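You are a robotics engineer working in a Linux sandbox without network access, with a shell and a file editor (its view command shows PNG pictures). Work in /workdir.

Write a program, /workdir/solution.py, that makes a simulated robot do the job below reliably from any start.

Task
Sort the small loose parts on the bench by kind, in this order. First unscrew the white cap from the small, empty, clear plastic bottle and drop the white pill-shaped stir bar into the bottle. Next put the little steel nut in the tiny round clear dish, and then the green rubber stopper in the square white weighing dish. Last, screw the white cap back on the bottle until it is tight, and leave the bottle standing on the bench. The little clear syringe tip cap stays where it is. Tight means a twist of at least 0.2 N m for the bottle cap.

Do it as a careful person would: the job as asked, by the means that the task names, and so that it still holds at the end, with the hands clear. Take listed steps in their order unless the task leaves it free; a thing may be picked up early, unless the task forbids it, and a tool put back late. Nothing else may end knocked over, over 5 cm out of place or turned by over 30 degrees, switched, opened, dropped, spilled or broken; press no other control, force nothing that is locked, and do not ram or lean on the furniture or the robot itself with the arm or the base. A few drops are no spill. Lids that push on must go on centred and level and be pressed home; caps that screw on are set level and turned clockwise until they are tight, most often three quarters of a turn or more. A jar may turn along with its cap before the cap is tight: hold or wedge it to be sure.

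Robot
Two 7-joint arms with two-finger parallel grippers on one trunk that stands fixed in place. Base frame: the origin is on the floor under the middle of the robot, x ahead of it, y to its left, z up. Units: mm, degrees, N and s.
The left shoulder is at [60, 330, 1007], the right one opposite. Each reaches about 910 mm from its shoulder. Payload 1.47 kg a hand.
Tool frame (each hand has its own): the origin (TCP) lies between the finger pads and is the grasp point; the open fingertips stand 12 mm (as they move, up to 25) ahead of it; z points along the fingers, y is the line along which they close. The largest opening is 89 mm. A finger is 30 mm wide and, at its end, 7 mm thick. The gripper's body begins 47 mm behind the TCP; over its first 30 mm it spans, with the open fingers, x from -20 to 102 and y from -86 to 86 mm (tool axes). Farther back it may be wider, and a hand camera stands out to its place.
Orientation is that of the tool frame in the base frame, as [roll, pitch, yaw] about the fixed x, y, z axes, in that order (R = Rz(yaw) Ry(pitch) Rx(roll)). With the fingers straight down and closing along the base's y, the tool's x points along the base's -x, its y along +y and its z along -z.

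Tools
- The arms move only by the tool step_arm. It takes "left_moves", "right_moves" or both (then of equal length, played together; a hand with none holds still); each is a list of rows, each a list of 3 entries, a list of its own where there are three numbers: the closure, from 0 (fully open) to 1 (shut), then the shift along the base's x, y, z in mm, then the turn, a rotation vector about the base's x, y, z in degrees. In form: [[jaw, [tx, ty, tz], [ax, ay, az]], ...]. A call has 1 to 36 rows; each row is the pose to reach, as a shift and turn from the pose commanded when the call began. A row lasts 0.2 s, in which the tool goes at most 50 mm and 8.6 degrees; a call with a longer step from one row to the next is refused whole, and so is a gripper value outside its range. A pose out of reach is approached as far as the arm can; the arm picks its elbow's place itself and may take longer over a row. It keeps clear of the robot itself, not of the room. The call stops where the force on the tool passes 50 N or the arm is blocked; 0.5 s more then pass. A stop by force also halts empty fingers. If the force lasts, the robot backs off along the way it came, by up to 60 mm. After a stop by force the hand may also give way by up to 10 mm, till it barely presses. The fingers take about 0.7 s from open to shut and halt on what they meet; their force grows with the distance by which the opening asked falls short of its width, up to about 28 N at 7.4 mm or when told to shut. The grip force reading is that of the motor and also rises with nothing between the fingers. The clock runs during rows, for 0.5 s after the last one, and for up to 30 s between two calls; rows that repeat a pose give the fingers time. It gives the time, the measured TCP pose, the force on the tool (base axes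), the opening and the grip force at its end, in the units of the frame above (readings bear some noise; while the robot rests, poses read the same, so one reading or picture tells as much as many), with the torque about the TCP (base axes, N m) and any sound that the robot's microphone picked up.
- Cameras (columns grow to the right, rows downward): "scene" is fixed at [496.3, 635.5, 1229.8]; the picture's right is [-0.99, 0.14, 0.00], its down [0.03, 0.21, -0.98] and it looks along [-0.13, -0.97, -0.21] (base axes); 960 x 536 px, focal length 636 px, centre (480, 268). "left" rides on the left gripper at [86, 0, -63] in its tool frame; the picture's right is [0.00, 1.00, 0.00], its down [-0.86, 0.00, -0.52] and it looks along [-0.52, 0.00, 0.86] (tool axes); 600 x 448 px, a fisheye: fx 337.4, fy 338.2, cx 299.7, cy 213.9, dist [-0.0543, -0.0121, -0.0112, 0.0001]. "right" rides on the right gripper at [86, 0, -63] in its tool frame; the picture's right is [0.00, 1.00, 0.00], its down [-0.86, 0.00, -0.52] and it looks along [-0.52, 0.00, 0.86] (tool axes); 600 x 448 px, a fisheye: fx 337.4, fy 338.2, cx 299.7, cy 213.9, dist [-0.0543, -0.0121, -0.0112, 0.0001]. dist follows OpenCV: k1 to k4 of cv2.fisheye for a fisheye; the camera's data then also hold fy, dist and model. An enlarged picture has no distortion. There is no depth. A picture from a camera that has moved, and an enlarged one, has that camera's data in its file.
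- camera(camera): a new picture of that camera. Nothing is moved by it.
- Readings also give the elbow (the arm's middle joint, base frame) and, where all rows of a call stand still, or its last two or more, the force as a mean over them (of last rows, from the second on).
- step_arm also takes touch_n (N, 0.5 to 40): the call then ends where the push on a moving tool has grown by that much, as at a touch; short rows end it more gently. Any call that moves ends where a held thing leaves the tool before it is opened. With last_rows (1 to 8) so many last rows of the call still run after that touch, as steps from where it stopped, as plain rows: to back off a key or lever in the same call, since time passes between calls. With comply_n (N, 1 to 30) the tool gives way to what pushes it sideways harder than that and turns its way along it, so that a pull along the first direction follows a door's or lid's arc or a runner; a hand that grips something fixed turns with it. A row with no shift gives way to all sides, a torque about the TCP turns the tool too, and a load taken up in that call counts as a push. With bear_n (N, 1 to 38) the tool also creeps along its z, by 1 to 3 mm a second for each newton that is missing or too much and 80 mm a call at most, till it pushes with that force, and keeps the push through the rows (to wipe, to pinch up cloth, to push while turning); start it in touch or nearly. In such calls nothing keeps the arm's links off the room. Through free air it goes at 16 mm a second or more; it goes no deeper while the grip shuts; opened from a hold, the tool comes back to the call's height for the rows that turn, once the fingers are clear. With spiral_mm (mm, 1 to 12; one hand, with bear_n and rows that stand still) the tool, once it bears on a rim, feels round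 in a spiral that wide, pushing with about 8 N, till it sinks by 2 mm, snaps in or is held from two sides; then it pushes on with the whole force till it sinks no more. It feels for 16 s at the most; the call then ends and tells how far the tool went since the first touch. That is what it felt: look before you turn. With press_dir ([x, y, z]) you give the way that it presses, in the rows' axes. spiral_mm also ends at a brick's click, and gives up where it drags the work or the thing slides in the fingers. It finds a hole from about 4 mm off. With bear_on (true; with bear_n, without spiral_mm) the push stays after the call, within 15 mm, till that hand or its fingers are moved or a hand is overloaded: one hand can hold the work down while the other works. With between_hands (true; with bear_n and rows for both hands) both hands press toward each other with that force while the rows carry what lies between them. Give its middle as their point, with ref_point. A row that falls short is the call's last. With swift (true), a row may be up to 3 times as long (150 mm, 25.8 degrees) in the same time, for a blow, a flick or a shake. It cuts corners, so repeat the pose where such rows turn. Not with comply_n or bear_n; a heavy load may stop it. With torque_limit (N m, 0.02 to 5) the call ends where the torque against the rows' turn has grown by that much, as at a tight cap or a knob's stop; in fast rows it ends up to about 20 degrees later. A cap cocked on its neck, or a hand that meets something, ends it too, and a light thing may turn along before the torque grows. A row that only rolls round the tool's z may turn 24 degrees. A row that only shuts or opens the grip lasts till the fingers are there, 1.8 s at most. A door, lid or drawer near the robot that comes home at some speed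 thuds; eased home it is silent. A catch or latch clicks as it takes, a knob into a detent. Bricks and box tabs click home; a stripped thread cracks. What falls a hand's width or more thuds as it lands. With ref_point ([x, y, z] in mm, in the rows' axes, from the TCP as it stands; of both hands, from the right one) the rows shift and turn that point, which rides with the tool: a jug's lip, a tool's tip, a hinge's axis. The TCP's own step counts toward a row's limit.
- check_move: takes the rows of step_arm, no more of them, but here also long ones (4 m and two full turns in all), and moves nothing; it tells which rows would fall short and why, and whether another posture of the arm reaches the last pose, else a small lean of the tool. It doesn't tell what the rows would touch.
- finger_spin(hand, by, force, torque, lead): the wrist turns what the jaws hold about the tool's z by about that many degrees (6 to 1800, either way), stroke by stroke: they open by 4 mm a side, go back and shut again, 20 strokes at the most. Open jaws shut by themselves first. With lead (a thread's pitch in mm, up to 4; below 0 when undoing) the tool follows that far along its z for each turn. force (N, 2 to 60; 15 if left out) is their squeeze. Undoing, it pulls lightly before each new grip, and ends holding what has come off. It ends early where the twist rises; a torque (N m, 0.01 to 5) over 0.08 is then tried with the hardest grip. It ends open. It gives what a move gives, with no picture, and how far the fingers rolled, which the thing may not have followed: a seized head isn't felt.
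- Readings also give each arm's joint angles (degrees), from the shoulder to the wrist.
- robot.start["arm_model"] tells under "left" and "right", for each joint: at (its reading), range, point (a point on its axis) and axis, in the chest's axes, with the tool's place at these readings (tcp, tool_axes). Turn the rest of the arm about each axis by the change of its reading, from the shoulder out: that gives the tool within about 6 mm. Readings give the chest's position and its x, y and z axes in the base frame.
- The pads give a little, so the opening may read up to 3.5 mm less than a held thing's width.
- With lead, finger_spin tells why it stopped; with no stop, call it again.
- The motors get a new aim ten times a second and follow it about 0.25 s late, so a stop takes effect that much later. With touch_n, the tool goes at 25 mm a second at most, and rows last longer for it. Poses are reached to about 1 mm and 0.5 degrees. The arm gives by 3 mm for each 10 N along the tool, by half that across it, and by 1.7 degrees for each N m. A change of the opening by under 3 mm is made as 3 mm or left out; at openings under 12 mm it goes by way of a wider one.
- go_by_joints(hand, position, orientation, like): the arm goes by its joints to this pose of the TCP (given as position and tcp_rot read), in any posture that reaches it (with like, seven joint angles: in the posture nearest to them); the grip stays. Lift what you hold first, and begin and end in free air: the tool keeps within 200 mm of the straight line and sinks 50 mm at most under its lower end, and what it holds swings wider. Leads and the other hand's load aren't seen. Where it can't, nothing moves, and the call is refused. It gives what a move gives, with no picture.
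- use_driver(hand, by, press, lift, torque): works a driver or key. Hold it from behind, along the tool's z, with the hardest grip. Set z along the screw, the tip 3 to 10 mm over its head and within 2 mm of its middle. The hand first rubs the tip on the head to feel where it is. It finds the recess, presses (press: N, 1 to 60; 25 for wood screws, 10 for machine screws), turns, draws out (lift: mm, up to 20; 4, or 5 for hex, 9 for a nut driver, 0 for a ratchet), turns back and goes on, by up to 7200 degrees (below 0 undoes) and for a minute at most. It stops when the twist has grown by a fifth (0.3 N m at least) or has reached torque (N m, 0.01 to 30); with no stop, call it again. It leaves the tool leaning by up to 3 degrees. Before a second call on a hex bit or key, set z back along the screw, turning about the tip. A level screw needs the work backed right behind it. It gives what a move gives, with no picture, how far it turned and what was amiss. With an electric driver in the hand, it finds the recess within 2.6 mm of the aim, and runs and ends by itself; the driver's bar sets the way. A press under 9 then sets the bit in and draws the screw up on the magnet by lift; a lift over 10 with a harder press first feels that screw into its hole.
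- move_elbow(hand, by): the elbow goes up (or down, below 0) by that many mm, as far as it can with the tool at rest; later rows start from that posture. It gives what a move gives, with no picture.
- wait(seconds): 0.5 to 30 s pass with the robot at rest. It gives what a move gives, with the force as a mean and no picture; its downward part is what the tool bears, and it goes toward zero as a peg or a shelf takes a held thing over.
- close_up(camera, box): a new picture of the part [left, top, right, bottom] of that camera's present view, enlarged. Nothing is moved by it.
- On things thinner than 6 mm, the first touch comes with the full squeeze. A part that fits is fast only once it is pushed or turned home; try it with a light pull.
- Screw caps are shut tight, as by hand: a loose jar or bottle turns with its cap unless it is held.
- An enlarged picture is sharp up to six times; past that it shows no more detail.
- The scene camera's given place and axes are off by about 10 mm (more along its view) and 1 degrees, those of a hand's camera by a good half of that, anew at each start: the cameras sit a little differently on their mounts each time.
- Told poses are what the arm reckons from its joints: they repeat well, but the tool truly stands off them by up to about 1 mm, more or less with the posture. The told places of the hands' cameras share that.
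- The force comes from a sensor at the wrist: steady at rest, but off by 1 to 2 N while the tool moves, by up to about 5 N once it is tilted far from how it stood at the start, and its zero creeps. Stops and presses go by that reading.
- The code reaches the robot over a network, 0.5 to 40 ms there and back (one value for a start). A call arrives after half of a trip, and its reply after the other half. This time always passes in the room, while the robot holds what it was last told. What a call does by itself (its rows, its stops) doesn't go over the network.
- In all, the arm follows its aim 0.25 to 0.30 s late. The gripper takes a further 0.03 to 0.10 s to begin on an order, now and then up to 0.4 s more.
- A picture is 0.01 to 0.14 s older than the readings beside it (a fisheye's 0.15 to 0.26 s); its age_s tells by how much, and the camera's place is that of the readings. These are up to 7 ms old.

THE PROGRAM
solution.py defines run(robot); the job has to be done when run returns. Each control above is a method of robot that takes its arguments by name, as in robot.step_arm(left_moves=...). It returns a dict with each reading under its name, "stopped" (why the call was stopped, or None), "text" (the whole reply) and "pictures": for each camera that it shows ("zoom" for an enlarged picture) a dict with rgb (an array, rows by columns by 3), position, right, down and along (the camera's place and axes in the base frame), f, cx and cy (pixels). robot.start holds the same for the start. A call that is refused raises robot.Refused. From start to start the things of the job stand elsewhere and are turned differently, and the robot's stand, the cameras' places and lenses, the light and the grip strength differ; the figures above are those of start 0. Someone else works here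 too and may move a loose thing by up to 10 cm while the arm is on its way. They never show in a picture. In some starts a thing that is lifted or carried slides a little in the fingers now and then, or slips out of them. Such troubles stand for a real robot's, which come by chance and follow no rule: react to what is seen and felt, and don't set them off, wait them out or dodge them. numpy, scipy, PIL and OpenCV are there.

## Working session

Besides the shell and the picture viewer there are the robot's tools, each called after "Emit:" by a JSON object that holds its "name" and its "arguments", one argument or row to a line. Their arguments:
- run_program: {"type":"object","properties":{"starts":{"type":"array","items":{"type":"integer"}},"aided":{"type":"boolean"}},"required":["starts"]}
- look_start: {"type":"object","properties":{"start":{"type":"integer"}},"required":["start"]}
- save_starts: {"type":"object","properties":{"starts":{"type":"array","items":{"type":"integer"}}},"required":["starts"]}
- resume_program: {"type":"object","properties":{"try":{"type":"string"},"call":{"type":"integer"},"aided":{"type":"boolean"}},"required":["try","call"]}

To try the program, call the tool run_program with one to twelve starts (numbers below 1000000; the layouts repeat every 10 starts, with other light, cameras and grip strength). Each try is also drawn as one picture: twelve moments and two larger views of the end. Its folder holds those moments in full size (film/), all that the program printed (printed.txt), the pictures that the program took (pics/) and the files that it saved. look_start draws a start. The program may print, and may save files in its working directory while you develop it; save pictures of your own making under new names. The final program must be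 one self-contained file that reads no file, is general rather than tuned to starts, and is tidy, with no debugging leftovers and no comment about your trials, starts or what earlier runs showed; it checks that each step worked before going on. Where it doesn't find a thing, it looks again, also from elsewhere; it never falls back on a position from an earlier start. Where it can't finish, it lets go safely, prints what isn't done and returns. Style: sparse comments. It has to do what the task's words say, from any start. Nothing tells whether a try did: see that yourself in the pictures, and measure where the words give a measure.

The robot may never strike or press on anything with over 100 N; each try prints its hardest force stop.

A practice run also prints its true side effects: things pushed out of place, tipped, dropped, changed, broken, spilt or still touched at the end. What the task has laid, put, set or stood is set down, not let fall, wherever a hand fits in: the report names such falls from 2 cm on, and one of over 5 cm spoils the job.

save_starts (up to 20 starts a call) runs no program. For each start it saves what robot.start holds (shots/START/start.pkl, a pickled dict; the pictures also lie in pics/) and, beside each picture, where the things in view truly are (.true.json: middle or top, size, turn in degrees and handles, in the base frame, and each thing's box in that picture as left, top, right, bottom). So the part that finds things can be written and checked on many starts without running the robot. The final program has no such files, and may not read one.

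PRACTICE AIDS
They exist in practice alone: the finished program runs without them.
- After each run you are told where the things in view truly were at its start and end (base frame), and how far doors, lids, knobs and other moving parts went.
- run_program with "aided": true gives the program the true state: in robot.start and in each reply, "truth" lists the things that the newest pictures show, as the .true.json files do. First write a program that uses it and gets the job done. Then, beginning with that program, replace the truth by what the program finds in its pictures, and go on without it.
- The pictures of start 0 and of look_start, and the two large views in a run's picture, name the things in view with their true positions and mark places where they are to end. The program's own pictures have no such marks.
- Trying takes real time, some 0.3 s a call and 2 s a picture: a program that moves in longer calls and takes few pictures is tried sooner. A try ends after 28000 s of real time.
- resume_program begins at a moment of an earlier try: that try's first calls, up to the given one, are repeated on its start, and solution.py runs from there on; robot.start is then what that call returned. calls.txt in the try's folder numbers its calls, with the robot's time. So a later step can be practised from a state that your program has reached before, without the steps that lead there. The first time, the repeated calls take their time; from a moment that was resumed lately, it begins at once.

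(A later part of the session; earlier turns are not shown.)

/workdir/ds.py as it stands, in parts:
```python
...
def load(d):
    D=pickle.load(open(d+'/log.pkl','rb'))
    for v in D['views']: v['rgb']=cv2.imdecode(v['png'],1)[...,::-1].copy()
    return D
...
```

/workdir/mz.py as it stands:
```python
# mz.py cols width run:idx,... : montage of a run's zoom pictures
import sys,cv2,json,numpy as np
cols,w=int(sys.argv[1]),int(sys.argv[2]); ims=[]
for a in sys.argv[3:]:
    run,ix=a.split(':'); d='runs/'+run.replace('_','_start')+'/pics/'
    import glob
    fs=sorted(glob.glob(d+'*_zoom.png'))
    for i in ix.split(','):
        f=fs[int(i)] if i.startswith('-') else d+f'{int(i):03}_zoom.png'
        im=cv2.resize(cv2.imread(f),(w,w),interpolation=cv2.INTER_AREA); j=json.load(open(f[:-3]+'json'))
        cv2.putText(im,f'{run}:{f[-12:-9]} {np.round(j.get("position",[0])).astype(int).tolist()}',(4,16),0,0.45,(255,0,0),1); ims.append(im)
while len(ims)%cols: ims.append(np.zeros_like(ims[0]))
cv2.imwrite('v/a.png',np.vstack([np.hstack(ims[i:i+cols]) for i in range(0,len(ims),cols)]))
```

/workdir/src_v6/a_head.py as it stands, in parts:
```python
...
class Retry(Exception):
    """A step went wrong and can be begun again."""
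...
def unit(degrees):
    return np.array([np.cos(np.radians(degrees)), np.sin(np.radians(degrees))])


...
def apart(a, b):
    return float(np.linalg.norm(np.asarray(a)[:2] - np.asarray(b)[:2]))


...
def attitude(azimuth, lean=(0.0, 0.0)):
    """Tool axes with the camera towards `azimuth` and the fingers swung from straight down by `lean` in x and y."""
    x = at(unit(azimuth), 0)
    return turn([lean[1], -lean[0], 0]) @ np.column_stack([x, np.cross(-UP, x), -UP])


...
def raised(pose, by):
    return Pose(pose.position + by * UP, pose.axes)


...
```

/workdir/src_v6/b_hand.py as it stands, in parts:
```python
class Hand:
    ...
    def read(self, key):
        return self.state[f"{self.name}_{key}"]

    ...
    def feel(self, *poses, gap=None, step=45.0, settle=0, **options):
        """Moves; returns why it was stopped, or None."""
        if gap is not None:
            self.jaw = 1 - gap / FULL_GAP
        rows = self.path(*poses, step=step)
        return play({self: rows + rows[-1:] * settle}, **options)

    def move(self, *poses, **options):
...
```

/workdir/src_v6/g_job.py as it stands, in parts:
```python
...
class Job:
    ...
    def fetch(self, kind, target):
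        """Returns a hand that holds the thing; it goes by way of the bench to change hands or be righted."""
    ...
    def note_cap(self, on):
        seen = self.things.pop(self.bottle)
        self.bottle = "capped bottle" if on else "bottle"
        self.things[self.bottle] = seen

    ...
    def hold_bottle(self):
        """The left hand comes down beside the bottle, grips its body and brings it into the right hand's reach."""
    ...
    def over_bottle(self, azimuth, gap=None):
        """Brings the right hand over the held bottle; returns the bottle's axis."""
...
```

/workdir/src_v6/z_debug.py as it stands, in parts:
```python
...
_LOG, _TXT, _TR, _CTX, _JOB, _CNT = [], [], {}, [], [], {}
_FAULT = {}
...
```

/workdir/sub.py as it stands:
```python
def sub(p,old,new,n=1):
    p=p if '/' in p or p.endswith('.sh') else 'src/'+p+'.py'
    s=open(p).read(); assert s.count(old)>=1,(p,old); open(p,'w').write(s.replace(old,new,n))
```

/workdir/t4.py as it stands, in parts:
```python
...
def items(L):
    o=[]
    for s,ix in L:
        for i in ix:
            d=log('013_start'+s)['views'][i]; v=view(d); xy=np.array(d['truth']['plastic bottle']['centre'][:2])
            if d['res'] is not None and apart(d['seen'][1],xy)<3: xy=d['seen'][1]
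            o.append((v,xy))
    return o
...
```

Emit:
{"name": "resume_program", "arguments": {
  "try": "038_start269",
  "call": 153,
  "aided": true
}}

```text
start 269: the program ran to its end; ended at 267 s after 3 calls; force stops 0; side effects: clear bottle is still touched; clear bottle/cap is still touched; picture: runs/039_start269/film.png
truly, at the start (base frame, mm): plastic bottle middle [434.0, -252.0, 954.0], turned 175.0 degrees; magnetic stir bar middle [581.0, -19.0, 904.0], turned -152.0 degrees; steel nut middle [479.0, 464.0, 902.0], turned -91.0 degrees; small clear dish middle [537.0, 93.0, 903.0], turned -115.0 degrees; rubber stopper middle [444.0, 26.0, 918.0], turned -32.0 degrees; weighing dish middle [587.0, -199.0, 913.0], turned 98.0 degrees; bottle cap middle [434.0, -252.0, 1002.0], turned 175.0 degrees; tube cap middle [491.0, 360.0, 993.0], turned -110.0 degrees; syringe tip cap middle [540.0, 178.0, 908.0], turned -90.0 degrees; microtube lid middle [715.0, -188.0, 1009.0], turned to -0.0 degrees (shut 0.0, open 130.0); microtube lid middle [714.0, -168.0, 1009.0], turned to -0.0 degrees (shut 0.0, open 130.0); microtube lid middle [712.0, -147.0, 1009.0], turned to -0.0 degrees (shut 0.0, open 130.0)
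truly, at the end (base frame, mm): plastic bottle middle [435.0, -252.0, 955.0], turned 174.0 degrees; magnetic stir bar middle [425.0, -254.0, 908.0], turned 12.0 degrees; steel nut middle [536.0, 89.0, 906.0], turned -161.0 degrees; small clear dish middle [537.0, 93.0, 903.0], turned -115.0 degrees; rubber stopper middle [586.0, -199.0, 922.0], turned -32.0 degrees; weighing dish middle [587.0, -199.0, 913.0], turned 97.0 degrees; bottle cap middle [434.0, -253.0, 1039.0], turned -178.0 degrees; tweezers middle [465.0, -538.0, 901.0], turned -92.0 degrees; laptop data plug middle [697.0, -342.0, 911.0], turned -179.0 degrees; tweezers arm middle [465.0, -530.0, 905.0], turned to -0.0 degrees (shut 0.0, open 3.0); z key middle [648.0, -435.0, 918.0], slid to -0.0 (shut 0.0, open 1.0); microtube lid middle [715.0, -188.0, 1009.0], turned to -0.0 degrees (shut 0.0, open 130.0); microtube middle [715.0, -188.0, 989.0], turned 2.0 degrees; microtube lid middle [714.0, -168.0, 1009.0], turned to -0.0 degrees (shut 0.0, open 130.0); reader cable end middle [718.0, -300.0, 909.0]; microtube middle [714.0, -168.0, 989.0], turned -5.0 degrees
truly, parts that move: microtube lid turns from 0 (shut) to 130 (open) degrees: -0 at the start, -0 to -0 on the way, -0 at the end; microtube lid turns from 0 (shut) to 130 (open) degrees: -0 at the start, -0 to -0 on the way, -0 at the end; microtube lid turns from 0 (shut) to 130 (open) degrees: -0 at the start, -0 to -0 on the way, -0 at the end; tweezers arm turns from 0 (shut) to 3 (open) degrees: -0 at the start, -0 to -0 on the way, -0 at the end; rate key slides from 0 (shut) to 2 (open) mm: -0 at the start, -0 to -0 on the way, -0 at the end; volume key slides from 0 (shut) to 2 (open) mm: -0 at the start, -0 to -0 on the way,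 -0 at the end; stop key slides from 0 (shut) to 2 (open) mm: -0 at the start, -0 to -0 on the way, -0 at the end; microtube lid turns from 0 (shut) to 130 (open) degrees: -0 at the start, -0 to -0 on the way, -0 at the end
{'stopped': None, 'left_position': [429.8, -249.5, 953.9], 'left_finger_gap': 58.4, 'right_position': [435.2, -252.9, 1053.5], 'right_tcp_rot': [-179.9, 0.1, 3.0], 'right_wrist_force': [-0.3, -0.3, 0.4], 'right_torque': [0.03, -0.06, -0.01], 'right_finger_gap': 32.3}
   {'name': 'plastic bottle', 'centre': [435.0, -252.0, 955.0], 'yaw': 174.0, 'tilt': 0}
   {'name': 'bottle cap', 'centre': [434.0, -253.0, 1039.0], 'yaw': -178.0, 'tilt': 0}
{'stopped': None}
   {'name': 'plastic bottle', 'centre': [435.0, -252.0, 955.0], 'yaw': 174.0, 'tilt': 0}
   {'name': 'bottle cap', 'centre': [434.0, -253.0, 1039.0], 'yaw': -178.0, 'tilt': 0}
{'stopped': None}
   {'name': 'plastic bottle', 'centre': [435.0, -252.0, 955.0], 'yaw': 174.0, 'tilt': 0}
   {'name': 'bottle cap', 'centre': [434.0, -253.0, 1039.0], 'yaw': -178.0, 'tilt': 0}
```

Emit:
{"name": "resume_program", "arguments": {
  "try": "038_start269",
  "call": 154,
  "aided": true
}}

```text
start 269: the program ran to its end; ended at 268 s after 3 calls; force stops 0; side effects: clear bottle is still touched; clear bottle/cap is still touched; picture: runs/040_start269/film.png
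truly, at the start (base frame, mm): plastic bottle middle [434.0, -252.0, 954.0], turned 175.0 degrees; magnetic stir bar middle [581.0, -19.0, 904.0], turned -152.0 degrees; steel nut middle [479.0, 464.0, 902.0], turned -91.0 degrees; small clear dish middle [537.0, 93.0, 903.0], turned -115.0 degrees; rubber stopper middle [444.0, 26.0, 918.0], turned -32.0 degrees; weighing dish middle [587.0, -199.0, 913.0], turned 98.0 degrees; bottle cap middle [434.0, -252.0, 1002.0], turned 175.0 degrees; tube cap middle [491.0, 360.0, 993.0], turned -110.0 degrees; syringe tip cap middle [540.0, 178.0, 908.0], turned -90.0 degrees; microtube lid middle [715.0, -188.0, 1009.0], turned to -0.0 degrees (shut 0.0, open 130.0); microtube lid middle [714.0, -168.0, 1009.0], turned to -0.0 degrees (shut 0.0, open 130.0); microtube lid middle [712.0, -147.0, 1009.0], turned to -0.0 degrees (shut 0.0, open 130.0)
truly, at the end (base frame, mm): plastic bottle middle [435.0, -252.0, 955.0], turned 174.0 degrees; magnetic stir bar middle [425.0, -254.0, 908.0], turned 12.0 degrees; steel nut middle [536.0, 89.0, 906.0], turned -161.0 degrees; small clear dish middle [537.0, 93.0, 903.0], turned -115.0 degrees; rubber stopper middle [586.0, -199.0, 922.0], turned -32.0 degrees; weighing dish middle [587.0, -199.0, 913.0], turned 97.0 degrees; bottle cap middle [433.0, -253.0, 1020.0], turned -178.0 degrees; tweezers middle [465.0, -538.0, 901.0], turned -92.0 degrees; laptop data plug middle [697.0, -342.0, 911.0], turned -179.0 degrees; tweezers arm middle [465.0, -530.0, 905.0], turned to -0.0 degrees (shut 0.0, open 3.0); microtube lid middle [715.0, -188.0, 1009.0], turned to -0.0 degrees (shut 0.0, open 130.0); z key middle [648.0, -435.0, 918.0], slid to -0.0 (shut 0.0, open 1.0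); microtube middle [715.0, -188.0, 989.0], turned 2.0 degrees; microtube lid middle [714.0, -168.0, 1009.0], turned to -0.0 degrees (shut 0.0, open 130.0); microtube middle [714.0, -168.0, 989.0], turned -5.0 degrees; reader cable end middle [718.0, -300.0, 909.0]
truly, parts that move: microtube lid turns from 0 (shut) to 130 (open) degrees: -0 at the start, -0 to -0 on the way, -0 at the end; microtube lid turns from 0 (shut) to 130 (open) degrees: -0 at the start, -0 to -0 on the way, -0 at the end; microtube lid turns from 0 (shut) to 130 (open) degrees: -0 at the start, -0 to -0 on the way, -0 at the end; tweezers arm turns from 0 (shut) to 3 (open) degrees: -0 at the start, -0 to -0 on the way, -0 at the end; z key slides from 0 (shut) to 1 (open) mm: -0 at the start, -0 to -0 on the way, -0 at the end
{'stopped': "stopped in row 1 (right hand): the force on the tool changed by as much as was asked; the commanded pose now lies on the row's line, as far along as the tool got", 'left_position': [429.8, -249.4, 953.9], 'left_finger_gap': 58.4, 'right_position': [434.7, -252.5, 1033.8], 'right_tcp_rot': [-179.9, 0.1, 3.0], 'right_wrist_force': [-0.8, -0.1, 0.9], 'right_torque': [-0.02, -0.09, 0.0], 'right_finger_gap': 32.3, 'stopped in row 1 (right hand)': "the force on the tool changed by as much as was asked; the commanded pose now lies on the row's line, as far along as the tool got"}
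   {'name': 'plastic bottle', 'centre': [435.0, -252.0, 955.0], 'yaw': 174.0, 'tilt': 0}
   {'name': 'bottle cap', 'centre': [433.0, -253.0, 1020.0], 'yaw': -178.0, 'tilt': 0}
{'stopped': None}
   {'name': 'plastic bottle', 'centre': [435.0, -252.0, 955.0], 'yaw': 174.0, 'tilt': 0}
   {'name': 'bottle cap', 'centre': [433.0, -253.0, 1020.0], 'yaw': -178.0, 'tilt': 0}
{'stopped': None}
   {'name': 'plastic bottle', 'centre': [435.0, -252.0, 955.0], 'yaw': 174.0, 'tilt': 0}
   {'name': 'bottle cap', 'centre': [433.0, -253.0, 1020.0], 'yaw': -178.0, 'tilt': 0}
```

Emit:
{"name": "resume_program", "arguments": {
  "try": "038_start269",
  "call": 157,
  "aided": true
}}

```text
start 269: the program ran to its end; ended at 272 s after 3 calls; force stops 0; side effects: clear bottle is still touched; clear bottle/cap is still touched; picture: runs/041_start269/film.png
truly, at the start (base frame, mm): plastic bottle middle [434.0, -252.0, 954.0], turned 175.0 degrees; magnetic stir bar middle [581.0, -19.0, 904.0], turned -152.0 degrees; steel nut middle [479.0, 464.0, 902.0], turned -91.0 degrees; small clear dish middle [537.0, 93.0, 903.0], turned -115.0 degrees; rubber stopper middle [444.0, 26.0, 918.0], turned -32.0 degrees; weighing dish middle [587.0, -199.0, 913.0], turned 98.0 degrees; bottle cap middle [434.0, -252.0, 1002.0], turned 175.0 degrees; tube cap middle [491.0, 360.0, 993.0], turned -110.0 degrees; syringe tip cap middle [540.0, 178.0, 908.0], turned -90.0 degrees; microtube lid middle [715.0, -188.0, 1009.0], turned to -0.0 degrees (shut 0.0, open 130.0); microtube lid middle [714.0, -168.0, 1009.0], turned to -0.0 degrees (shut 0.0, open 130.0); microtube lid middle [712.0, -147.0, 1009.0], turned to -0.0 degrees (shut 0.0, open 130.0)
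truly, at the end (base frame, mm): plastic bottle middle [436.0, -252.0, 955.0], turned 174.0 degrees; magnetic stir bar middle [425.0, -254.0, 908.0], turned 12.0 degrees; steel nut middle [536.0, 89.0, 906.0], turned -161.0 degrees; small clear dish middle [537.0, 93.0, 903.0], turned -115.0 degrees; rubber stopper middle [586.0, -199.0, 922.0], turned -32.0 degrees; weighing dish middle [587.0, -199.0, 913.0], turned 97.0 degrees; bottle cap middle [429.0, -253.0, 1014.0], turned -179.0 degrees; tweezers middle [465.0, -538.0, 901.0], turned -92.0 degrees; laptop data plug middle [697.0, -342.0, 911.0], turned -179.0 degrees; microtube lid middle [715.0, -188.0, 1009.0], turned to -0.0 degrees (shut 0.0, open 130.0); tweezers arm middle [465.0, -530.0, 905.0], turned to -0.0 degrees (shut 0.0, open 3.0); microtube middle [715.0, -188.0, 989.0], turned 2.0 degrees; z key middle [648.0, -435.0, 918.0], slid to -0.0 (shut 0.0, open 1.0); microtube lid middle [714.0, -168.0, 1009.0], turned to -0.0 degrees (shut 0.0, open 130.0); microtube middle [714.0, -168.0, 989.0], turned -5.0 degrees; reader cable end middle [718.0, -300.0, 909.0]
truly, parts that move: microtube lid turns from 0 (shut) to 130 (open) degrees: -0 at the start, -0 to -0 on the way, -0 at the end; microtube lid turns from 0 (shut) to 130 (open) degrees: -0 at the start, -0 to -0 on the way, -0 at the end; microtube lid turns from 0 (shut) to 130 (open) degrees: -0 at the start, -0 to -0 on the way, -0 at the end; tweezers arm turns from 0 (shut) to 3 (open) degrees: -0 at the start, -0 to -0 on the way, -0 at the end; z key slides from 0 (shut) to 1 (open) mm: -0 at the start, -0 to -0 on the way, -0 at the end
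{'stopped': None, 'left_position': [429.8, -249.4, 953.9], 'left_finger_gap': 58.4, 'right_position': [435.0, -252.6, 1024.5], 'right_tcp_rot': [-179.9, 0.1, 2.5], 'right_wrist_force': [-0.2, -0.2, 0.5], 'right_torque': [0.0, -0.02, -0.01], 'right_finger_gap': 32.3}
   {'name': 'plastic bottle', 'centre': [436.0, -252.0, 955.0], 'yaw': 174.0, 'tilt': 0}
   {'name': 'bottle cap', 'centre': [429.0, -253.0, 1014.0], 'yaw': -179.0, 'tilt': 32}
{'stopped': None}
   {'name': 'plastic bottle', 'centre': [436.0, -252.0, 955.0], 'yaw': 174.0, 'tilt': 0}
   {'name': 'bottle cap', 'centre': [429.0, -253.0, 1014.0], 'yaw': -179.0, 'tilt': 32}
{'stopped': None}
   {'name': 'plastic bottle', 'centre': [436.0, -252.0, 955.0], 'yaw': 174.0, 'tilt': 0}
   {'name': 'bottle cap', 'centre': [429.0, -253.0, 1014.0], 'yaw': -179.0, 'tilt': 32}
```

```bash
cd /workdir && grep -H "SLID" runs/*/trace.txt | cut -c1-120 | head -30; cat t24.py | head -30; python3 t24.py 2>&1 | tail -50; sed -n '146,175p' runs/038_start266/calls.txt | sed 's/ s step_arm//' | tr '\n' ';'; python3 mz.py 4 340 038_266:-5,-4,-3,-2
```

```text
runs/017_start121/trace.txt:!!! SLID nut [-0.9  1.4  1. ]
runs/019_start109/trace.txt:!!! SLID nut [ 0.6 -0.4  2.3]
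runs/019_start109/trace.txt:!!! SLID nut [-0.  -0.8  1.9]
runs/019_start109/trace.txt:!!! SLID nut [ 0.2 -1.   1.8]
runs/019_start110/trace.txt:!!! SLID nut [ 54.7  -2.3 158.9]
runs/019_start110/trace.txt:!!! SLID nut [-0.   0.4  2.1]
runs/019_start110/trace.txt:!!! SLID nut [-77.  -23.7 157.8]
runs/019_start113/trace.txt:!!! SLID nut [-0.7  0.   1.9]
runs/019_start121/trace.txt:!!! SLID nut [ 1.8 -1.2  0.6]
runs/019_start121/trace.txt:!!! SLID nut [0.3 0.3 2.6]
runs/019_start121/trace.txt:!!! SLID nut [0.2 0.2 1.9]
runs/021_start131/trace.txt:!!! SLID bar [-1.   1.7  0.3]
runs/021_start133/trace.txt:!!! SLID cap [-0.2  0.3 -2.1]
import glob,re,numpy as np
n=0;need=0
for f in sorted(glob.glob('runs/0[1-3]*_start*/trace.txt')):
    r=f.split('/')[1]
    if r<'014': continue
    T=open(f).read().split('\n')
    idx=[i for i,l in enumerate(T) if 'sight(r,bottle) half 12' in l]
    if not idx: continue
    n+=1; i=idx[0]; seg=T[i:i+12]
    if any("'bear_n': 8" in l or 'spiral' in l for l in seg):
        need+=1; P=[(re.search(r'\[([^\]]*)\]',l).group(1), 'spiral' if 'spiral' in l else 'bear' if 'bear_n' in l else 'touch') for l in seg[1:7] if re.search("touch_n|'bear_n': [86]",l)]
        print(r,T[i][25:75],P)
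print(n,need)
014_start101 f 12 -> moved 0.4 score 0.35 [ 590.8 -174.1] uprig [('590.9, -174.5, 1039.7', 'touch'), ('591.8, -174.2, 1024.9', 'spiral')]
014_start102 f 12 -> moved 1.5 score 0.34 [ 604.6 -109.3] uprig [('604.8, -109.3, 1039.2', 'touch'), ('605.2, -111.8, 1024.5', 'spiral')]
014_start103 f 12 -> moved 2.0 score 0.33 [480.  -56.2] upright [('481.3, -56.1, 1039.5', 'touch'), ('482.3, -55.4, 1024.6', 'spiral')]
014_start105 f 12 -> moved 0.8 score 0.34 [634.6 -87. ] upright [('634.3, -88.0, 1039.9', 'touch'), ('635.5, -86.3, 1025.1', 'spiral')]
015_start106 f 12 -> moved 1.4 score 0.37 [ 554.  -167.1] uprig [('554.3, -166.9, 1039.7', 'touch'), ('555.5, -168.0, 1025.0', 'spiral')]
015_start108 f 12 -> moved 4.6 score 0.35 [ 492.2 -125.2] uprig [('491.8, -125.0, 1039.9', 'touch'), ('494.0, -126.8, 1025.2', 'spiral')]
015_start112 f 12 -> moved 2.4 score 0.36 [ 604.8 -110.4] uprig [('604.6, -110.4, 1036.0', 'touch'), ('606.1, -112.1, 1021.1', 'spiral')]
015_start113 f 12 -> moved 2.1 score 0.33 [479.2 -59.2] upright [('479.1, -59.3, 1039.5', 'touch'), ('481.4, -59.9, 1025.0', 'spiral')]
015_start114 f 12 -> moved 2.3 score 0.38 [ 549.1 -160.6] uprig [('549.8, -160.6, 1040.1', 'touch'), ('551.6, -161.7, 1025.2', 'spiral')]
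017_start120 f 12 -> moved 2.3 score 0.34 [ 449.5 -270. ] uprig [('449.9, -269.6, 1039.9', 'touch'), ('450.3, -271.1, 1025.5', 'spiral')]
020_start109 f 12 -> moved 1.5 score 0.31 [ 434.2 -255.1] uprig [('433.6, -254.7, 1039.6', 'touch'), ('434.3, -253.1, 1024.8', 'spiral')]
020_start121 f 12 -> moved 1.8 score 0.34 [ 587.9 -177.9] uprig [('587.3, -178.1, 1039.8', 'touch'), ('590.0, -178.2, 1024.7', 'spiral')]
020_start122 f 12 -> moved 2.1 score 0.32 [ 604.4 -110.8] uprig [('604.0, -111.1, 1039.4', 'touch'), ('602.6, -111.1, 1024.8', 'spiral')]
020_start123 f 12 -> moved 0.6 score 0.34 [481.4 -58.1] upright [('480.5, -57.7, 1037.0', 'touch'), ('481.2, -56.1, 1022.5', 'spiral')]
020_start125 f 12 -> moved 0.6 score 0.34 [637.1 -87.3] upright [('637.0, -87.2, 1039.2', 'touch'), ('641.9, -83.8, 1024.9', 'spiral')]
021_start132 f 12 -> moved 1.5 score 0.35 [ 604.9 -110.6] uprig [('605.1, -111.4, 1040.6', 'touch'), ('605.4, -111.2, 1040.5', 'bear'), ('603.5, -116.7, 1040.4', 'spiral')]
021_start133 f 12 -> moved 2.3 score 0.35 [470.3 -66.4] upright [('469.9, -66.2, 1038.6', 'touch'), ('470.6, -65.6, 1038.2', 'bear')]
021_start135 f 12 -> moved 3.2 score 0.35 [635.3 -86. ] upright [('634.8, -86.1, 1039.6', 'touch'), ('635.3, -85.9, 1039.4', 'bear'), ('635.9, -87.6, 1024.8', 'spiral')]
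021_start138 f 12 -> moved 1.9 score 0.34 [ 496.  -128.9] uprig [('496.2, -128.5, 1039.6', 'touch'), ('496.8, -128.8, 1025.1', 'bear')]
022_start200 f 12 -> moved 1.4 score 0.32 [ 449.3 -269.5] uprig [('449.4, -269.7, 1040.5', 'touch'), ('449.6, -269.2, 1040.3', 'bear'), ('452.0, -268.9, 1025.8', 'spiral')]
022_start201 f 12 -> moved 0.3 score 0.36 [ 590.9 -179.4] uprig [('590.5, -179.1, 1039.6', 'touch'), ('590.7, -178.9, 1024.7', 'bear')]
022_start203 f 12 -> moved 0.3 score 0.35 [480.4 -59.1] upright [('481.1, -58.8, 1039.7', 'touch'), ('481.4, -58.5, 1024.8', 'bear')]
022_start205 f 12 -> moved 3.5 score 0.38 [633.7 -88.4] upright [('633.1, -89.0, 1040.0', 'touch'), ('633.9, -88.9, 1039.7', 'bear'), ('634.3, -88.8, 1025.1', 'spiral')]
022_start207 f 12 -> moved 3.1 score 0.33 [ 478.7 -127. ] uprig [('479.1, -126.4, 1040.3', 'touch'), ('479.2, -126.4, 1040.1', 'bear'), ('481.1, -128.9, 1025.2', 'spiral')]
022_start208 f 12 -> moved 1.0 score 0.34 [ 494.9 -125.1] uprig [('494.3, -124.8, 1039.6', 'touch'), ('494.7, -124.6, 1039.4', 'bear'), ('497.8, -126.1, 1025.0', 'spiral')]
022_start209 f 12 -> moved 3.7 score 0.31 [ 434.4 -249.3] uprig [('434.2, -249.2, 1040.4', 'touch'), ('434.5, -249.3, 1040.2', 'bear'), ('435.4, -251.6, 1025.5', 'spiral')]
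027_start210 f 12 -> moved 2.2 score 0.33 [ 449.9 -269.3] uprig [('449.3, -270.0, 1039.7', 'touch'), ('449.7, -269.7, 1039.5', 'bear'), ('451.6, -271.1, 1025.0', 'spiral')]
027_start212 f 12 -> moved 1.0 score 0.35 [ 604.8 -112.1] uprig [('604.7, -112.0, 1039.3', 'touch'), ('604.8, -111.7, 1024.8', 'bear')]
027_start214 f 12 -> moved 2.6 score 0.37 [ 548.5 -160.9] uprig [('547.8, -161.1, 1040.0', 'touch'), ('549.1, -160.8, 1039.9', 'bear'), ('550.4, -161.7, 1025.3', 'spiral')]
027_start215 f 12 -> moved 1.5 score 0.37 [634.2 -88.4] upright [('633.2, -88.6, 1039.3', 'touch'), ('634.0, -87.7, 1024.8', 'bear')]
027_start217 f 12 -> moved 1.7 score 0.32 [ 478.5 -130.8] uprig [('479.1, -130.4, 1038.5', 'touch'), ('479.3, -129.8, 1023.7', 'bear')]
027_start219 f 12 -> moved 1.7 score 0.31 [ 434.4 -253.3] uprig [('434.2, -252.9, 1039.1', 'touch'), ('435.0, -253.1, 1038.7', 'bear'), ('436.9, -252.9, 1024.7', 'spiral')]
027_start224 f 12 -> moved 2.1 score 0.39 [ 549.3 -159.2] uprig [('549.1, -159.2, 1039.7', 'touch'), ('549.5, -159.0, 1039.5', 'bear'), ('547.0, -157.4, 1025.2', 'spiral')]
028_start216 f 12 -> moved 1.2 score 0.37 [ 553.9 -169.4] uprig [('553.6, -169.4, 1039.7', 'touch'), ('553.5, -168.7, 1027.4', 'bear')]
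031_start216 f 12 -> moved 0.6 score 0.33 [ 555.9 -168.4] uprig [('555.4, -167.9, 1039.5', 'touch'), ('556.0, -167.5, 1038.8', 'bear'), ('559.9, -164.1, 1024.4', 'spiral')]
032_start230 f 12 -> moved 2.1 score 0.34 [ 449.3 -271.4] uprig [('450.2, -270.9, 1039.8', 'touch'), ('449.7, -271.0, 1034.7', 'bear'), ('449.9, -268.2, 1025.1', 'spiral')]
032_start231 f 12 -> moved 2.5 score 0.30 [ 591.6 -174.9] uprig [('591.5, -175.3, 1039.8', 'touch'), ('591.7, -175.2, 1039.5', 'bear'), ('594.0, -176.8, 1025.3', 'spiral')]
032_start232 f 12 -> moved 2.3 score 0.34 [ 604.5 -109.4] uprig [('604.7, -108.6, 1039.4', 'touch'), ('605.2, -108.6, 1039.2', 'bear'), ('606.3, -110.9, 1024.7', 'spiral')]
032_start234 f 12 -> moved 0.6 score 0.37 [ 549.4 -159.3] uprig [('550.0, -158.5, 1040.2', 'touch'), ('550.1, -158.8, 1040.0', 'bear'), ('552.6, -158.8, 1025.3', 'spiral')]
032_start236 f 12 -> moved 1.4 score 0.37 [ 551.7 -166.2] uprig [('551.1, -166.6, 1039.4', 'touch'), ('551.3, -166.6, 1039.1', 'bear'), ('553.8, -166.0, 1024.9', 'spiral')]
032_start237 f 12 -> moved 1.4 score 0.34 [ 479.8 -127.2] uprig [('480.2, -127.3, 1039.8', 'touch'), ('480.5, -127.2, 1034.2', 'bear')]
032_start238 f 12 -> moved 2.1 score 0.34 [ 493.7 -125.4] uprig [('493.1, -126.2, 1039.4', 'touch'), ('493.6, -125.9, 1039.2', 'bear'), ('495.5, -127.6, 1024.8', 'spiral')]
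032_start239 f 12 -> moved 1.8 score 0.30 [ 434.7 -251.6] uprig [('434.8, -251.2, 1040.1', 'touch'), ('435.2, -251.3, 1039.9', 'bear'), ('436.8, -251.8, 1025.6', 'spiral')]
033_start101 f 12 -> moved 2.8 score 0.33 [ 592.8 -174.7] uprig [('592.6, -174.5, 1039.1', 'touch'), ('592.8, -174.0, 1038.8', 'bear'), ('590.6, -179.2, 1039.0', 'spiral')]
033_start231 f 12 -> moved 2.3 score 0.33 [ 591.2 -175.2] uprig [('591.2, -175.4, 1039.6', 'touch'), ('591.5, -175.3, 1039.4', 'bear'), ('594.1, -176.9, 1025.2', 'spiral')]
033_start233 f 12 -> moved 2.6 score 0.34 [480.  -59.9] upright [('479.9, -60.5, 1039.0', 'touch'), ('480.3, -59.4, 1024.4', 'bear')]
033_start234 f 12 -> moved 1.7 score 0.35 [ 549. -158.] upright [('549.4, -157.4, 1039.3', 'touch'), ('549.8, -157.1, 1039.2', 'bear'), ('551.4, -158.7, 1024.6', 'spiral')]
036_start101 f 12 -> moved 2.8 score 0.35 [ 592.4 -175. ] uprig [('592.4, -174.9, 1039.4', 'touch'), ('592.7, -175.1, 1039.2', 'bear'), ('592.5, -175.8, 1025.0', 'spiral')]
036_start125 f 12 -> moved 1.0 score 0.37 [637.5 -88.2] upright [('636.6, -88.6, 1039.2', 'touch'), ('637.2, -87.3, 1024.6', 'bear')]
69 49
146 245.8;147 247.2;148 251.3;149 252.3 s wait;150 252.3 s close_up;151 253.6;152 255.1;153 257.6;154 274.4;155 275.4;156 276.6;157 278.3;158 279.3 s wait;159 279.3 s close_up;160 280.6;161 282.1;162 284.6;163 285.8;164 286.7;165 287.8;166 289.0;167 290.1;168 291.7;169 292.8;170 294.1;171 295.3;172 296.8;173 298.2;174 299.3;175 300.5;
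```

View /workdir/v/a.png

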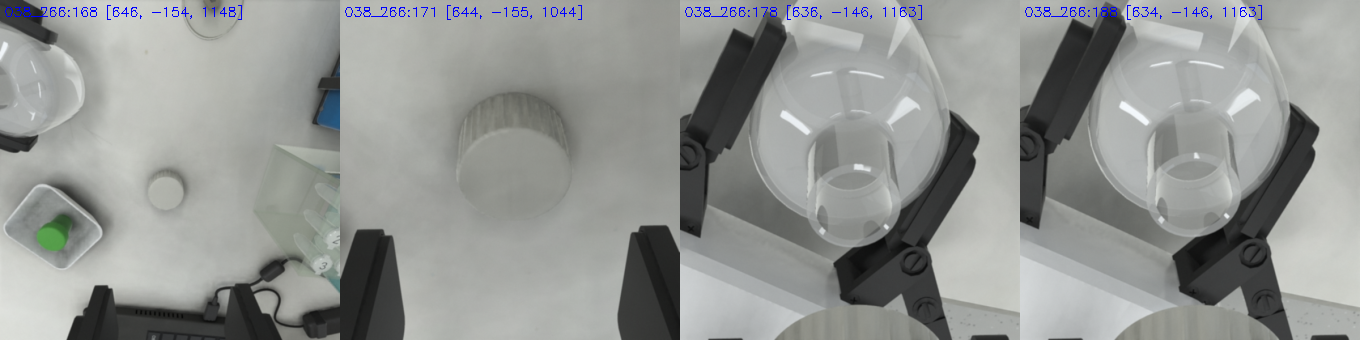

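```bash
cd /workdir && python3 - <<'E'
from sub import sub
sub('g_job','''    def regrip(self, xy, height, azimuth):
''','''    def lift_cap(self, level):
        """Pulls lightly; tells whether the cap has come off."""
        right = self.right
        if right.feel(raised(right.aim, 24), touch_n=4) or right.gap < 30:
            return False
        self.note_cap(on=False)
        right.load = Load("cap", right.gap, np.array([0, 0, 17.0]), -UP, np.array([1.0, 0, 0]), 14, level)
        return True

    def regrip(self, xy, height, azimuth):
''')
sub('g_job','''        if not 30 < right.gap < 35:
            raise Retry("the fingers missed the cap")
''','''        if 35 <= right.gap < 43 and self.lift_cap(level=False):
            raise Retry("the cap sat askew")
        if not 30 < right.gap < 35:
            raise Retry("the fingers missed the cap")
''')
sub('g_job','''            if stroke >= 5 and stroke % 2 and not right.feel(raised(right.aim, 24), touch_n=4) and right.gap > 30:
                self.note_cap(on=False)
                right.load = Load("cap", right.gap, np.array([0, 0, 17.0]), -UP, np.array([1.0, 0, 0]), 14, True)
                return
''','''            if stroke >= 5 and stroke % 2 and self.lift_cap(level=True):
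                return
''')
sub('g_job','''        seated = Pose(at(xy, RIM - 14.5 + load.under + load.middle[2]), axes)

        def on_rim():
            return right.aim.position[2] > seated.position[2] + 9

        right.move(raised(seated, 28), step=20)
        right.feel(raised(seated, -3), touch_n=3)
''','''        off_centre = Pose(at(xy + 7 * unit(azimuth + 90), RIM + load.under + load.middle[2]), axes)
        right.move(raised(off_centre, 16), step=20)
        right.feel(raised(off_centre, -12), touch_n=3)  # the cap may have slid, so the rim's height is felt
        rim = Pose(at(xy, right.aim.position[2]), axes)

        def on_rim():
            return right.aim.position[2] > min(rim.position[2], off_centre.position[2]) - 10

        right.move(raised(right.aim, 5), raised(rim, 5))
        right.feel(raised(rim, -17), touch_n=3)
''')
sub('g_job','''        if on_rim():
            raise Retry("the cap does not sit on the neck")
''','''        if on_rim():
            right.load = load._replace(level=not self.retrying)  # after a second miss it is gripped anew
            raise Retry("the cap does not sit on the neck")
''')
E
cat >> src/z_debug.py <<'E'
_seat = Job.seat_cap
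def _s(self):
    mode = _FAULT.get('seat', {}).get(int(round(self.things[self.bottle].xy[1] / 1000 * 0)) or _FAULT.get('mode', lambda j: None)(self))
    if mode is None or 'seat' in _CNT: return _seat(self)
    _CNT['seat'] = 1; right = self.right
    self.hold_bottle(); self.fetch("cap", "bottle"); self.hold_bottle()
    if mode[0] == 'slide':
        _TXT.append(f'!!! TEST wrong idea of the grip {mode}'); right.load = right.load._replace(middle=right.load.middle + mode[1]); return _seat(self)
    azimuth = self.heading + STROKE / 2; axes = attitude(azimuth)
    xy = self.over_bottle(azimuth) + (axes @ mode[1])[:2]
    right.move(Pose(at(xy, 1055), axes), step=20); right.feel(Pose(at(xy, 1030), axes), touch_n=3)
    _TXT.append(f'!!! TEST let go on the rim {mode}'); self.note_cap(on=True)
Job.seat_cap = _s
E
python3 - <<'E'
s=open('/workdir/src/z_debug.py').read()
s=s.replace("mode = _FAULT.get('seat', {}).get(int(round(self.things[self.bottle].xy[1] / 1000 * 0)) or _FAULT.get('mode', lambda j: None)(self))",
"mode = next((m for p, m in _FAULT.get('seat', {}).items() if apart(p, self.things[self.bottle].xy) < 10), None)")
open('/workdir/src/z_debug.py','w').write(s)
E
./build.sh dev "{'seat':{(449,-271):('rim',[3,0,0]),(591,-176):('rim',[0,3,0]),(604,-112):('rim',[-2.5,-2.5,0]),(480,-59):('slide',[0,0,9]),(548,-162):('slide',[9,0,0])}}"
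```

```text
1488 solution.py
```

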